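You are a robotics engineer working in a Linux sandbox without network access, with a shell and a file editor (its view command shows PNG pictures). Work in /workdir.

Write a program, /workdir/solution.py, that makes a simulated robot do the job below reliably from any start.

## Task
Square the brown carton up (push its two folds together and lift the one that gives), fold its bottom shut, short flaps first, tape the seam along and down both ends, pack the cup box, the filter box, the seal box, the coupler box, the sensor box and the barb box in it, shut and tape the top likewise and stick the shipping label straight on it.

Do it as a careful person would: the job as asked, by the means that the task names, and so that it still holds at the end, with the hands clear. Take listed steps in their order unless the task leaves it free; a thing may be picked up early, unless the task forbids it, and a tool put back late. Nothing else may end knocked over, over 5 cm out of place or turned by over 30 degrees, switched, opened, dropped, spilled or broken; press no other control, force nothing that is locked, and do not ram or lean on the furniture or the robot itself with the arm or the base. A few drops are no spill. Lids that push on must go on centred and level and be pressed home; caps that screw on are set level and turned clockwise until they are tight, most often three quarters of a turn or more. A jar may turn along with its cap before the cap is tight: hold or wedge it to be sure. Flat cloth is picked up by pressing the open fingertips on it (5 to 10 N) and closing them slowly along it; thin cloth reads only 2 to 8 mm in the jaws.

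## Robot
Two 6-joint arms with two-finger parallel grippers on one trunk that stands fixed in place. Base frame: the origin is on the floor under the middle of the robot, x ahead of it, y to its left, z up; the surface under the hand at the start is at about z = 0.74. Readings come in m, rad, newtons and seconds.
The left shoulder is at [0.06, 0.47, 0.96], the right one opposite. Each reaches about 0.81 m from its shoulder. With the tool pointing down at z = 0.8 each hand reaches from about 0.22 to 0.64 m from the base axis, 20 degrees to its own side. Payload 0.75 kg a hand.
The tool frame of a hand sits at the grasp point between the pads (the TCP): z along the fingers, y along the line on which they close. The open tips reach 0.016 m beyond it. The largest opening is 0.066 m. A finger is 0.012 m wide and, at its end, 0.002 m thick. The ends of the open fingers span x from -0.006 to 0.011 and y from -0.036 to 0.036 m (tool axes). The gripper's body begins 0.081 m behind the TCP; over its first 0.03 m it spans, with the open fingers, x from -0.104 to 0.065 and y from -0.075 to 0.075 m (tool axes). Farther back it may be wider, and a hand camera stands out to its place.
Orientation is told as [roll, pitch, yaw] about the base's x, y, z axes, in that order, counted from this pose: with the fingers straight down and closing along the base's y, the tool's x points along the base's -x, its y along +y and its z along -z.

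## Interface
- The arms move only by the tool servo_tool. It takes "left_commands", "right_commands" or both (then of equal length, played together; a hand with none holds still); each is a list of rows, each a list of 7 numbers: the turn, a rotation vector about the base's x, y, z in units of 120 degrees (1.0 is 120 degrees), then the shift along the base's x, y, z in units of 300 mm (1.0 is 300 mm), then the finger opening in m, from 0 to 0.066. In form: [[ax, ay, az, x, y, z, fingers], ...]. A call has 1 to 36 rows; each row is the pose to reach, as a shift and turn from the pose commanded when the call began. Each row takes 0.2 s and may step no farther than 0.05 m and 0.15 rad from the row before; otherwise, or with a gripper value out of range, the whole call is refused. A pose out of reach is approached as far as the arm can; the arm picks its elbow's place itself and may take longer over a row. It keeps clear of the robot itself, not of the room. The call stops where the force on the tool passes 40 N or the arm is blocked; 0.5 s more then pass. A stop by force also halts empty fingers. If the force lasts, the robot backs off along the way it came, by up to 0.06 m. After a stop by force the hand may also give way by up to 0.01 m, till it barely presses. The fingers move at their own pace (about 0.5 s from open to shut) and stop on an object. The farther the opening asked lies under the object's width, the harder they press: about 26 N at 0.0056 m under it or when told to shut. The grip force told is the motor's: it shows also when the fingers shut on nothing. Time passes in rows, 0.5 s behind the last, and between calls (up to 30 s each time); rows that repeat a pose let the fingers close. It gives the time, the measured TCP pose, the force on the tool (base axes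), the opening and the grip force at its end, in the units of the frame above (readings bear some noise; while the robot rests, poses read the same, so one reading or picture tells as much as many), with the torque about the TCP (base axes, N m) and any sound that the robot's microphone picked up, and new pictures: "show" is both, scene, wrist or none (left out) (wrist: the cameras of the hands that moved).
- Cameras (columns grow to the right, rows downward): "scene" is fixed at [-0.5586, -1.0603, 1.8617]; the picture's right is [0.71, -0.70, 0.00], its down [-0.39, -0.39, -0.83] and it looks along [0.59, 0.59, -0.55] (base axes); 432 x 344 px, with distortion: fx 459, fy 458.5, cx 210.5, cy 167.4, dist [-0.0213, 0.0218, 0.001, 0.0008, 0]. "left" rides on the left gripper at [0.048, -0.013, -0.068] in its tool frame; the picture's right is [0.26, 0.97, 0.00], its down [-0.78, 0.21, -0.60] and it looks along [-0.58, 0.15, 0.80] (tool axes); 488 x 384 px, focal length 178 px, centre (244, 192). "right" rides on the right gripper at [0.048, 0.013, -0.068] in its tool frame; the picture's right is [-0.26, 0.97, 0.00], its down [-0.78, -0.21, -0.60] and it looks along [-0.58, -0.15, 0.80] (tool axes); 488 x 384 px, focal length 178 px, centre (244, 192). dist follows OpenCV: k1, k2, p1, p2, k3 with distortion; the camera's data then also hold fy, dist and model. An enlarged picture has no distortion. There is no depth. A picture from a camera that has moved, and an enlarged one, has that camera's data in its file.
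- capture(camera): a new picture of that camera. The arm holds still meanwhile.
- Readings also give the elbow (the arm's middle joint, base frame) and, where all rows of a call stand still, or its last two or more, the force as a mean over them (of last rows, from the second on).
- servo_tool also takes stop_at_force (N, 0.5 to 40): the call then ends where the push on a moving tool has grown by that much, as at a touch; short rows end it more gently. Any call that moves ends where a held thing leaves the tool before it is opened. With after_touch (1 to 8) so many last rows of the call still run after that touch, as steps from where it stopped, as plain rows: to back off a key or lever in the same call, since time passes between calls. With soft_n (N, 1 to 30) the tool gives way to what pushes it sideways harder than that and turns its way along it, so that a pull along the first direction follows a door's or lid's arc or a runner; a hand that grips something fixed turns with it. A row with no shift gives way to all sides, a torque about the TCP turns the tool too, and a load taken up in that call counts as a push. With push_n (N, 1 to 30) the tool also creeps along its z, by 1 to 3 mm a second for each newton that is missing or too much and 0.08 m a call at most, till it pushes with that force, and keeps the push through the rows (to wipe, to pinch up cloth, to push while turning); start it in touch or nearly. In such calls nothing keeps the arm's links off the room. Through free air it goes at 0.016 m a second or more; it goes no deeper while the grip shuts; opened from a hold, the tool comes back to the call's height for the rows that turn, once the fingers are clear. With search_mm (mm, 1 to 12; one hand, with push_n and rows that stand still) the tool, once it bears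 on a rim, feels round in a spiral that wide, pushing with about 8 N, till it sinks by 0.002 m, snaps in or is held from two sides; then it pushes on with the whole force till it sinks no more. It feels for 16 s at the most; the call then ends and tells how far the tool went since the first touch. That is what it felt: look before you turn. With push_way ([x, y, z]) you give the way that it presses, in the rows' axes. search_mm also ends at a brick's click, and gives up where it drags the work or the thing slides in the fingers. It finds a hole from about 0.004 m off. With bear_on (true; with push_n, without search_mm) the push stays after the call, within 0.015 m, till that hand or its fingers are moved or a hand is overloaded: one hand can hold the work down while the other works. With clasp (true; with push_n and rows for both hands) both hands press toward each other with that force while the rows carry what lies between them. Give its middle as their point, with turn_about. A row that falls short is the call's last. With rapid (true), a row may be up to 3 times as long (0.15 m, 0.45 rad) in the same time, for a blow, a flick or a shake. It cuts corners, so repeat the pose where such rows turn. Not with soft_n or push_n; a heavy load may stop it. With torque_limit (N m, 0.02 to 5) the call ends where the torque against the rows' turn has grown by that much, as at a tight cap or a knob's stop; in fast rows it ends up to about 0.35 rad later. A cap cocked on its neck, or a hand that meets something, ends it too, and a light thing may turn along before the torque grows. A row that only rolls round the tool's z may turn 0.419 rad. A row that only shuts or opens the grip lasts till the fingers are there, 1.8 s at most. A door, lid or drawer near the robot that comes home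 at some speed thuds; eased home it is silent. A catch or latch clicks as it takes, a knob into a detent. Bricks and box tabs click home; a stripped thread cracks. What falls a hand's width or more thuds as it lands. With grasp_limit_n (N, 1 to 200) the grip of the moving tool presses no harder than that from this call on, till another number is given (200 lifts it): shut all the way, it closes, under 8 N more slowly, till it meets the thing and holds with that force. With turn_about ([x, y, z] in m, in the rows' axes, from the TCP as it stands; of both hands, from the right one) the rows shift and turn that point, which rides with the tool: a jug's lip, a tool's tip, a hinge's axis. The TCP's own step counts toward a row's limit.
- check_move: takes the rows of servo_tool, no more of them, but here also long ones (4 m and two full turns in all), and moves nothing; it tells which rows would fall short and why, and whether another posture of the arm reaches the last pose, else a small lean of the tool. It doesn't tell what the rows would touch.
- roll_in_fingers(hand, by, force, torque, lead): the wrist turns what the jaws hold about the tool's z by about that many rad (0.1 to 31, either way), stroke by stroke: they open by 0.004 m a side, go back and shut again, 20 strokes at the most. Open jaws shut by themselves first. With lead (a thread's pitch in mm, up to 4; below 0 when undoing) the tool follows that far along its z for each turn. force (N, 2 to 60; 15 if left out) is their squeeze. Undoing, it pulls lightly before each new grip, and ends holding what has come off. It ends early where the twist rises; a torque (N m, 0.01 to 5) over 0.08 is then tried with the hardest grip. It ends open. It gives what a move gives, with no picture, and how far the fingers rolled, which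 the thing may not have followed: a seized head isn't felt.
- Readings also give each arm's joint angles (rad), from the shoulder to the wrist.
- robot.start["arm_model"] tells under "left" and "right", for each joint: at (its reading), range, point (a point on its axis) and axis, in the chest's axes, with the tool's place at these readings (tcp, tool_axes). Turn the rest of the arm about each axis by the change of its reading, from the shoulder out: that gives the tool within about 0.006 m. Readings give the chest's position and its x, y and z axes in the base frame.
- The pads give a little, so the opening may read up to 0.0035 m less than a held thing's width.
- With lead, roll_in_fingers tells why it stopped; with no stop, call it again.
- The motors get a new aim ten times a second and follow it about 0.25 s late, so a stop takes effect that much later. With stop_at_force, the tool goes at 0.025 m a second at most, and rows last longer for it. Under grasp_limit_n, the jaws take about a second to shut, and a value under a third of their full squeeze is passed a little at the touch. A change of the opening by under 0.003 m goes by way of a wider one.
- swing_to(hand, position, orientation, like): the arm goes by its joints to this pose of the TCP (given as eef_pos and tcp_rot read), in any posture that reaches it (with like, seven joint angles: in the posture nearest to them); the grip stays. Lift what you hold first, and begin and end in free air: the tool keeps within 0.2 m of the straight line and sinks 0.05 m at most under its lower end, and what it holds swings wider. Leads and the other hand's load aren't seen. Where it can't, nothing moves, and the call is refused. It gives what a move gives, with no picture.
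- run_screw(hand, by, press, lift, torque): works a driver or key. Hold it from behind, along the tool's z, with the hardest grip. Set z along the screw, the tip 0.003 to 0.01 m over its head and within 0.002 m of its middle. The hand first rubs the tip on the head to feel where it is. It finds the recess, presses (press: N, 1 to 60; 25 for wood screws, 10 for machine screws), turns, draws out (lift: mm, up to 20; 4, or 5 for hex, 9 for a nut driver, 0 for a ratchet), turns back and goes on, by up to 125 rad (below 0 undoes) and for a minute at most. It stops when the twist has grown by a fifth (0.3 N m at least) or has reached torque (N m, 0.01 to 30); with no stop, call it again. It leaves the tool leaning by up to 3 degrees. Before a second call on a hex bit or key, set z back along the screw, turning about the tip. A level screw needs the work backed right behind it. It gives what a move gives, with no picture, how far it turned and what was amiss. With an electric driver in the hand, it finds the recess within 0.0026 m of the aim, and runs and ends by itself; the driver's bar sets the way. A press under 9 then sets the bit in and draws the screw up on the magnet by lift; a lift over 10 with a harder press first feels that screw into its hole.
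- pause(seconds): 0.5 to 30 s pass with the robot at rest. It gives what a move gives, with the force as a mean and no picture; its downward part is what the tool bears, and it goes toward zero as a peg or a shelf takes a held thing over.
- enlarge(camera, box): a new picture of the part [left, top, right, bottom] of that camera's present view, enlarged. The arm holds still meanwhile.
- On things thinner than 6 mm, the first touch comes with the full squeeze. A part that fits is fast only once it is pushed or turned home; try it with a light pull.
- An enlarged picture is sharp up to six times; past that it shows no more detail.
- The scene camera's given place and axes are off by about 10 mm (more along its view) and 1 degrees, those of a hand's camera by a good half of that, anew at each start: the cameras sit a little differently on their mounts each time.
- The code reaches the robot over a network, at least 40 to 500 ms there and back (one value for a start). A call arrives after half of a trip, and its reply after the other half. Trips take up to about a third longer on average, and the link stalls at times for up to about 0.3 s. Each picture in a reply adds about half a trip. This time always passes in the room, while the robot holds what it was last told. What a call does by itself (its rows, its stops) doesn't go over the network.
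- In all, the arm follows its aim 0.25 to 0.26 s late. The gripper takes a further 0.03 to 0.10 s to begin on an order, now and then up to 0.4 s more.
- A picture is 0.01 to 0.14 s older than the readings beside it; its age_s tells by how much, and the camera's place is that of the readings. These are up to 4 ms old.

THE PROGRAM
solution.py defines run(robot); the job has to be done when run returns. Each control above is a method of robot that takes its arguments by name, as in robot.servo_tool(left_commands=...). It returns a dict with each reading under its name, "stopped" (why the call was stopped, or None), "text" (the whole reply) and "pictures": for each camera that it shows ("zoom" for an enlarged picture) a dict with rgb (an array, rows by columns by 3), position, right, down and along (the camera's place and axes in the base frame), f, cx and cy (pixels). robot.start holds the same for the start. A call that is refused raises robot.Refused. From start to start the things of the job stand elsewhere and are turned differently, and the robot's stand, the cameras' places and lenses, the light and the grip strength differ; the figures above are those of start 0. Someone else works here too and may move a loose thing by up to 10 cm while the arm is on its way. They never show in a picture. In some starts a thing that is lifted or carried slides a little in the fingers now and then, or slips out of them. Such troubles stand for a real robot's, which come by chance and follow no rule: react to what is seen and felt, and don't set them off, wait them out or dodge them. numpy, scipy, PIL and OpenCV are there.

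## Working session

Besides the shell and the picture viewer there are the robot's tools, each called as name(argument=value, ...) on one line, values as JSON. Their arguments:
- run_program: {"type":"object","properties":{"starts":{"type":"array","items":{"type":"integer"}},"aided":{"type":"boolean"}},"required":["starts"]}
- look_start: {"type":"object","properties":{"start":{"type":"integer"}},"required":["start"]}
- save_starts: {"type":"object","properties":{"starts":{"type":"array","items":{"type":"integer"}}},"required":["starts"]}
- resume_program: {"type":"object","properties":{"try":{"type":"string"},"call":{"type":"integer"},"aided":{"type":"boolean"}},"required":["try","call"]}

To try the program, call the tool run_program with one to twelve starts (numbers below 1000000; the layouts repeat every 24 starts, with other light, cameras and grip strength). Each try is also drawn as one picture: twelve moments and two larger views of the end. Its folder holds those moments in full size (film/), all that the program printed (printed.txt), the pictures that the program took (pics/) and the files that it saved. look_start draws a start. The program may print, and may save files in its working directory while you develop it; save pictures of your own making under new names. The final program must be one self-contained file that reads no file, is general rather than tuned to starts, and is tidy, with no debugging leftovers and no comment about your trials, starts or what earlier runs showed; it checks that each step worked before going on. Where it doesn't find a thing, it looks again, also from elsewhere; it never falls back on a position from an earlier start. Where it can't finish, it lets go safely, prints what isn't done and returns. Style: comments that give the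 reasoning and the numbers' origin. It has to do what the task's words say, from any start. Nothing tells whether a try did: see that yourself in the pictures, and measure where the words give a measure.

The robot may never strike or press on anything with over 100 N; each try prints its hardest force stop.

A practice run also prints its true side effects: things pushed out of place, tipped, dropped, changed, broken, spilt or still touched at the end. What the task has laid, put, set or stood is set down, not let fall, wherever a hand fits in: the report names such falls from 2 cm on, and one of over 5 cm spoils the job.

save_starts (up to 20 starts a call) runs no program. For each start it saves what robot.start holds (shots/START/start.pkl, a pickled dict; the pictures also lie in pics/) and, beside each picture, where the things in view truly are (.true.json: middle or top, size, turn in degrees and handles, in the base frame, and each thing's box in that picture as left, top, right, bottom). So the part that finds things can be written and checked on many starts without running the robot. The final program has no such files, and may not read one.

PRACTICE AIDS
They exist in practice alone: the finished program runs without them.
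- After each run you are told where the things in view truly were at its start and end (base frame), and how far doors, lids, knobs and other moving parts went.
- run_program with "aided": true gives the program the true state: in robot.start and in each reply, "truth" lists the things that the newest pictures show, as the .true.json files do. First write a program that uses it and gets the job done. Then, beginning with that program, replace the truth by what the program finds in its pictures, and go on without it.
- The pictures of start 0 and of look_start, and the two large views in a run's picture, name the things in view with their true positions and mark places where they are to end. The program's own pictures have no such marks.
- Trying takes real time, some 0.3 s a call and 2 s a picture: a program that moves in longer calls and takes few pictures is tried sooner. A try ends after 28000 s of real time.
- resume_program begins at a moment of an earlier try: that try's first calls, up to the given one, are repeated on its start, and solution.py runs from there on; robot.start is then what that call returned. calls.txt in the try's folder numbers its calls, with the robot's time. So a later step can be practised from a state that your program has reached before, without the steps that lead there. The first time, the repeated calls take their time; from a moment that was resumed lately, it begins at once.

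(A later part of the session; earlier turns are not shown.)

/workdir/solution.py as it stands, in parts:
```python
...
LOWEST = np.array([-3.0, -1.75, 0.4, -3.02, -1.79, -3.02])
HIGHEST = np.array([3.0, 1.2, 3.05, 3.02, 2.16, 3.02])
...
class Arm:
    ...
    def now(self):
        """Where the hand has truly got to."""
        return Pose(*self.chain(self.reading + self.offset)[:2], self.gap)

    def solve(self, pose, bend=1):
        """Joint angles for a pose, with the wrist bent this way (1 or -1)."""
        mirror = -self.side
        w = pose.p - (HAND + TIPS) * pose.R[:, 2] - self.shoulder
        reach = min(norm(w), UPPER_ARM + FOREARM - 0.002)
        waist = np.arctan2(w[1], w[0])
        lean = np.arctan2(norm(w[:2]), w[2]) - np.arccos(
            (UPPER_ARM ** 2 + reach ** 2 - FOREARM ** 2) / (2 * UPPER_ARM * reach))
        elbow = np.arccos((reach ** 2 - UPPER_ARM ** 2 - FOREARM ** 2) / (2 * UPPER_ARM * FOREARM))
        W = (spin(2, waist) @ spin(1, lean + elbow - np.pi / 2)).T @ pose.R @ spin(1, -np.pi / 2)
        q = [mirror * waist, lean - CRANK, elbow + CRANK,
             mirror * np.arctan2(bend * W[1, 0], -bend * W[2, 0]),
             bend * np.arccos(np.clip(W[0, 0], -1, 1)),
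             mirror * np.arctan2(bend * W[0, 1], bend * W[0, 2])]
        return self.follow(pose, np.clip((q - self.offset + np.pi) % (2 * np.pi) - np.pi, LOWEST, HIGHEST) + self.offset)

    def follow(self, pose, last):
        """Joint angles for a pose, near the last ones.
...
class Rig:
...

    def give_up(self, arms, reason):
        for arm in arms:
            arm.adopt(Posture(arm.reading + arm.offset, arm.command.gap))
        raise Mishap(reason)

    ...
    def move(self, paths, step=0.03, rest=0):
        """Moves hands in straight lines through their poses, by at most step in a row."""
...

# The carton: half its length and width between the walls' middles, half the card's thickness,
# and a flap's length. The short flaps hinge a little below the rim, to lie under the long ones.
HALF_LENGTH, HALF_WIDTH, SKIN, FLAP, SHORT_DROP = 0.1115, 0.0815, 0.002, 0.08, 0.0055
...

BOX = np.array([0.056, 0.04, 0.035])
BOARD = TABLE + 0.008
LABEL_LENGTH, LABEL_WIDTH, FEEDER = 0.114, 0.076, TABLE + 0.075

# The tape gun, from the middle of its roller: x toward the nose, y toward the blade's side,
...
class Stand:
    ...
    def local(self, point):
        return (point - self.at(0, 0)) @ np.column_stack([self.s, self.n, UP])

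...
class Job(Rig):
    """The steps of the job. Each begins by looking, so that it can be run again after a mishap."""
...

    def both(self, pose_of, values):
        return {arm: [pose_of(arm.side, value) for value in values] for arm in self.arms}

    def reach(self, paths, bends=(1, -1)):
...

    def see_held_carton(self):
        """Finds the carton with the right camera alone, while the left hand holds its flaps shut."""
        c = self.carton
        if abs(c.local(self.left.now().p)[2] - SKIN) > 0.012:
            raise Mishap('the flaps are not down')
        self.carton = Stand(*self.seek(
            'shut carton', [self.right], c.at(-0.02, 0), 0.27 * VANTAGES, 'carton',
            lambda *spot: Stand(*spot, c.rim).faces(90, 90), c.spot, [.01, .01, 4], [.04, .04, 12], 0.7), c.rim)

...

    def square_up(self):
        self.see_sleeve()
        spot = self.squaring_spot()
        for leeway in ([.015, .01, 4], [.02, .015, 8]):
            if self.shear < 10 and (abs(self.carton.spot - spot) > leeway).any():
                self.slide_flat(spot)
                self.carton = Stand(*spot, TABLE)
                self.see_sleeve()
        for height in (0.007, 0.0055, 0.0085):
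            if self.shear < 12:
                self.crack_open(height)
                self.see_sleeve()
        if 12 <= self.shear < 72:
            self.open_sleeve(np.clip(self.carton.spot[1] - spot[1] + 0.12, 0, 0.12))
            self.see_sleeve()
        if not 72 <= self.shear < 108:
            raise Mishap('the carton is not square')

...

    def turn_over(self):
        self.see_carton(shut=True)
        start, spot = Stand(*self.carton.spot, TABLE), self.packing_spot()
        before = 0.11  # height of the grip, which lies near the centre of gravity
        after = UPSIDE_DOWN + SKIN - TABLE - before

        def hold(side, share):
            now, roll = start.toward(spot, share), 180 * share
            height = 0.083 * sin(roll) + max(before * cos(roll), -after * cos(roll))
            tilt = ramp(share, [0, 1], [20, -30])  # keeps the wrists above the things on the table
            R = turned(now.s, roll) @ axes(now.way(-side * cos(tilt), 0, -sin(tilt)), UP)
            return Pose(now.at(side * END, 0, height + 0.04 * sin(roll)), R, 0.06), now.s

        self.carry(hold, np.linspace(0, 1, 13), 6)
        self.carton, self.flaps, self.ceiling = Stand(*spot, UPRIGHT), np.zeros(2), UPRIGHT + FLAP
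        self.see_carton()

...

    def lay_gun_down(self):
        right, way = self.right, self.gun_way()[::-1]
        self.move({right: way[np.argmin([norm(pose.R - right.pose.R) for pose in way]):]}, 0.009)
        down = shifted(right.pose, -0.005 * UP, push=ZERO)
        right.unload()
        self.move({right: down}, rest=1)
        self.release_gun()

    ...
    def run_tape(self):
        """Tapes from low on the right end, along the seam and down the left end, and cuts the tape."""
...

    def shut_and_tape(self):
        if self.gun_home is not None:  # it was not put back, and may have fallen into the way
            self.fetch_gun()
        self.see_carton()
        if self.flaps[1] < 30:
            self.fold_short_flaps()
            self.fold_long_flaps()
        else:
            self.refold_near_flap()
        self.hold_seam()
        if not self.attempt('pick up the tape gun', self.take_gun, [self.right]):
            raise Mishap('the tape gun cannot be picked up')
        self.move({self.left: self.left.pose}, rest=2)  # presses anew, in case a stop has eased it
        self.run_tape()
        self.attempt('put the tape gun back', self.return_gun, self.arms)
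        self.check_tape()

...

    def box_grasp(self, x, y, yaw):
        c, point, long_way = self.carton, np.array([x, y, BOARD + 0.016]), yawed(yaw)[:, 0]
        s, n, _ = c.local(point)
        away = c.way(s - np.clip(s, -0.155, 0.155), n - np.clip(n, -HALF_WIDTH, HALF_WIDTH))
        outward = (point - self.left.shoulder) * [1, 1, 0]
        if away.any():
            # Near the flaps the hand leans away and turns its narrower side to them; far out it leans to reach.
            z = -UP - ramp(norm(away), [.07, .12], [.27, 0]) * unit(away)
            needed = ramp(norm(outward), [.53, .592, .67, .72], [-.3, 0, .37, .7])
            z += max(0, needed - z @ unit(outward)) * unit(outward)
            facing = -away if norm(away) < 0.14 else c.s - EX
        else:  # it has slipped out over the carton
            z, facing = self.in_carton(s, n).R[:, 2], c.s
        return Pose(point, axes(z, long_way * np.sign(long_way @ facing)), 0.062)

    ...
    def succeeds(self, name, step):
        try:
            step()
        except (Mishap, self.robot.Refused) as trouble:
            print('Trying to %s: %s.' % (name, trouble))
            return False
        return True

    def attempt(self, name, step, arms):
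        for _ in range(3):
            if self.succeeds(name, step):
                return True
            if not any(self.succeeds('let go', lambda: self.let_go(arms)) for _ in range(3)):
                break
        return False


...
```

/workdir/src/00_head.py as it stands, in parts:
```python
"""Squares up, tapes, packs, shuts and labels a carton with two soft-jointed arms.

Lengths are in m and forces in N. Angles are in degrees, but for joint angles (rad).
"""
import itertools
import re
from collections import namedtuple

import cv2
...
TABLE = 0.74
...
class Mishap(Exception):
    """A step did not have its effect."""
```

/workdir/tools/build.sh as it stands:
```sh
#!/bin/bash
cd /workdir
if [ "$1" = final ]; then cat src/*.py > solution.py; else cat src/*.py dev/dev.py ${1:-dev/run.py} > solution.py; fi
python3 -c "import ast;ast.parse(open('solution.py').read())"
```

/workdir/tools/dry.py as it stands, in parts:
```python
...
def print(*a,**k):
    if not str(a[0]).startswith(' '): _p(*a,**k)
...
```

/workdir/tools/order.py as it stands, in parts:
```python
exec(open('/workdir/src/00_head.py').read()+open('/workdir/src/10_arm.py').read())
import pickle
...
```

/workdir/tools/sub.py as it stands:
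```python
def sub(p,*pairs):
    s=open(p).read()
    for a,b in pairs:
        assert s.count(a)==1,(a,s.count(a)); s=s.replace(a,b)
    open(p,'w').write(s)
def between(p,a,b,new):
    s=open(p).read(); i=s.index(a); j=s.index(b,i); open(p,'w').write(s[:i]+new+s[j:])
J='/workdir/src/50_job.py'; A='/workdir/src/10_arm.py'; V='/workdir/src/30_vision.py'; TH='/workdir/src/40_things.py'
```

View /tmp/m.png

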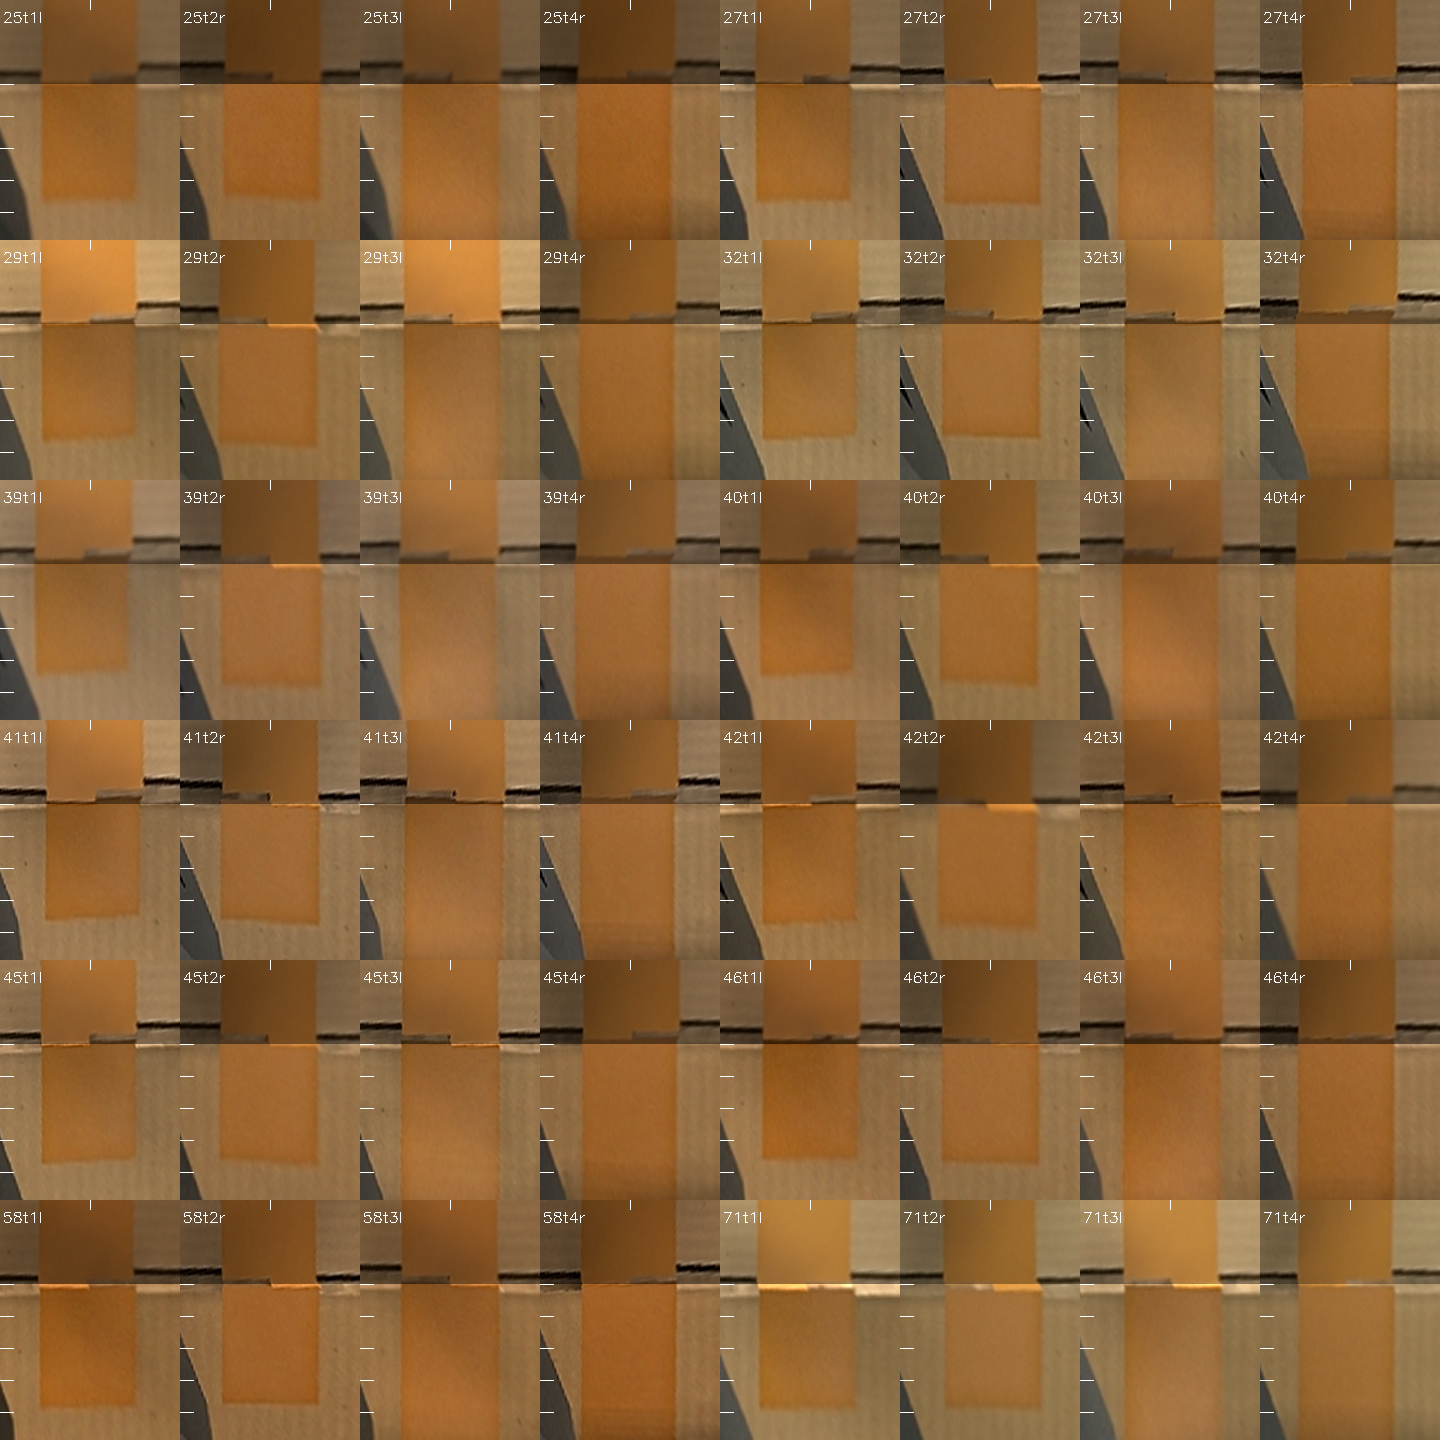

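```bash
cd /workdir; cat > /tmp/e.py <<'EOF'
exec(open('tools/sub.py').read())
H='/workdir/src/00_head.py'
sub(H,('''"""Squares up, tapes, packs, shuts and labels a carton with two soft-jointed arms.

Lengths''','''"""Squares up, tapes, packs, shuts and labels a carton with two soft-jointed arms.

The arms first calibrate themselves from what their hand cameras see. Things are found by fitting
their known outlines to their colours. With no force sensor, a push is made by aiming the soft joints
so far past the place where the hand is stopped. Job.steps lists the job; a step that fails its check
is tried again after the hands have let go.

Lengths'''))
sub(A,("""        return self.follow(pose, np.clip((q - self.offset + np.pi) % (2 * np.pi) - np.pi, LOWEST, HIGHEST) + self.offset)
""","""        reading = np.clip((q - self.offset + np.pi) % (2 * np.pi) - np.pi, LOWEST, HIGHEST)
        return self.follow(pose, reading + self.offset)
"""),
("""    def give_up(self, arms, reason):
""","""    def give_up(self, arms, reason):
        \"\"\"Ends a move that has failed; the next one starts from where the arms truly are.\"\"\"
"""))
sub(TH,("""# The carton: half its length""","""# The things are the same in every room, so their measured sizes are known; their places are not.
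# The carton: half its length"""),
("""BOX = np.array([0.056, 0.04, 0.035])
BOARD = TABLE + 0.008
LABEL_LENGTH, LABEL_WIDTH, FEEDER = 0.114, 0.076, TABLE + 0.075
""","""BOX = np.array([0.056, 0.04, 0.035])
LABEL_LENGTH, LABEL_WIDTH = 0.114, 0.076
BOARD, FEEDER = TABLE + 0.008, TABLE + 0.075  # the heights at which the boxes and the label lie
"""))
sub(J,("""        self.move({self.left: self.left.pose}, rest=2)  # presses anew, in case a stop has eased it
        self.run_tape()""","""        self.check_hold()
        self.run_tape()"""),
("""    def see_held_carton(self):
""","""    def check_hold(self):
        \"\"\"Has the left hand press anew, as any stop eases it, and feels whether the flaps lie flat.\"\"\"
        self.move({self.left: self.left.pose}, rest=2)
        if abs(self.carton.local(self.left.now().p)[2] - SKIN) > 0.012:
            raise Mishap('the flaps are not down')

    def see_held_carton(self):
"""),
("""        if abs(c.local(self.left.now().p)[2] - SKIN) > 0.012:
            raise Mishap('the flaps are not down')
        self.carton""","""        self.check_hold()
        self.carton"""),
("""    def both(self, pose_of, values):
""","""    def both(self, pose_of, values):
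        \"\"\"A path for each arm, from pose_of(side, value); the left side is 1 and the right one -1.\"\"\"
"""),
("""    def square_up(self):
""","""    def square_up(self):
        \"\"\"Slides the flat carton clear of the other things, and opens it in two holds.\"\"\"
"""),
("""    def turn_over(self):
""","""    def turn_over(self):
        \"\"\"Rolls the carton in the air, between both hands, onto its taped bottom.\"\"\"
"""),
("""    def lay_gun_down(self):
""","""    def lay_gun_down(self):
        \"\"\"Goes back along the way by which the gun came, from the nearest pose of it.\"\"\"
"""),
("""    def shut_and_tape(self):
""","""    def shut_and_tape(self):
        \"\"\"Shuts and tapes the side that is up. On a second try its flaps may be half shut already.\"\"\"
"""),
("""    def box_grasp(self, x, y, yaw):
""","""    def box_grasp(self, x, y, yaw):
        \"\"\"The left fingers astride a box's long sides, a little under its middle.\"\"\"
"""),
("""    def attempt(self, name, step, arms):
""","""    def attempt(self, name, step, arms):
        \"\"\"Tries a step up to three times; after each failure these arms let go and draw back.\"\"\"
"""))
EOF
python3 /tmp/e.py; tools/build.sh final; awk 'length>116{print FILENAME":"FNR": "length}' src/*.py; python3 - <<'EOF'
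import ast,re,collections
s=open('/workdir/solution.py').read(); t=ast.parse(s)
names=[n.name for n in ast.walk(t) if isinstance(n,(ast.FunctionDef,ast.ClassDef))]+[x.id for n in t.body if isinstance(n,ast.Assign) for tg in n.targets for x in ast.walk(tg) if isinstance(x,ast.Name)]
print('unused',[n for n in set(names) if len(re.findall(r'\b%s\b'%n,s))<2])
for f in ast.walk(t):
    if isinstance(f,ast.FunctionDef):
        st={x.id for x in ast.walk(f) if isinstance(x,ast.Name) and isinstance(x.ctx,ast.Store)}|{a.arg for a in f.args.args}; ld={x.id for x in ast.walk(f) if isinstance(x,ast.Name) and isinstance(x.ctx,ast.Load)}
        if st-ld-{'_','self'}: print(f.name,st-ld-{'_','self'})
at=collections.Counter(x.attr for x in ast.walk(t) if isinstance(x,ast.Attribute) and isinstance(x.ctx,ast.Load))
print('attrs never read',{x.attr for x in ast.walk(t) if isinstance(x,ast.Attribute) and isinstance(x.ctx,ast.Store) and not at[x.attr]})
EOF
grep -n -i -E "truth|trial|\bstarts?\b|earlier|open\(|pickle|debug" solution.py
```

```text
src/40_things.py:154: 117
src/50_job.py:268: 118
src/50_job.py:459: 120
src/50_job.py:512: 118
src/50_job.py:666: 118
src/50_job.py:759: 118
src/50_job.py:908: 118
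src/50_job.py:918: 118
unused []
contrast {'total'}
attrs never read set()
81:# Link lengths and joint ranges from robot.start["arm_model"], without its rigid third joint.
218:        q, _ = min((self.rehearse(poses, bend) for bend in bends), key=lambda trial: trial[1])
266:        self.note(robot.start)
315:        """Ends a move that has failed; the next one starts from where the arms truly are."""
1070:                self.crack_open(height)
1078:    def crack_open(self, height):
1198:        start = Stand(*lying.at(-HALF_WIDTH * slant, 0)[:2], lying.spot[2], TABLE)
1202:            now, roll = start.toward(spot, share), 90 * share
1229:        start, spot, short = self.carton, self.taping_spot(), self.flaps[0]
1230:        if (abs(start.spot - spot) < [.02, .02, 6]).all():
1235:            return shifted(self.pinch(start.toward(spot, share), side, angle, 0), lift * UP)
1241:        self.ceiling = start.rim + FLAP
1250:        start, spot = self.carton, self.packing_spot()
1254:            now = start.toward(spot, share)
1264:        start, spot = Stand(*self.carton.spot, TABLE), self.packing_spot()
1269:            now, roll = start.toward(spot, share), 180 * share
1460:        27 N. It starts rolled by 12 degrees, or the wrist could not be bent the way that taping needs.
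```

```bash
cd /workdir; cat > /tmp/e.py <<'EOF'
exec(open('tools/sub.py').read())
sub(TH,("# The things are the same in every room, so their measured sizes are known; their places are not.","# Sizes are those measured on the things themselves; their places are always looked for."))
sub(A,("key=lambda trial: trial[1]","key=lambda option: option[1]"))
sub(J,("""        except (Mishap, self.robot.Refused) as trouble:
""","""        except (Mishap, self.robot.Refused, ValueError, cv2.error) as trouble:  # or a fit had nothing to go by
"""))
EOF
python3 /tmp/e.py; tools/build.sh final; cp solution.py bak/final_101.py; cp -r src bak/src_101; md5sum solution.py
```

```text
73536789ba8d798aef273d529c8a8f1b  solution.py
```

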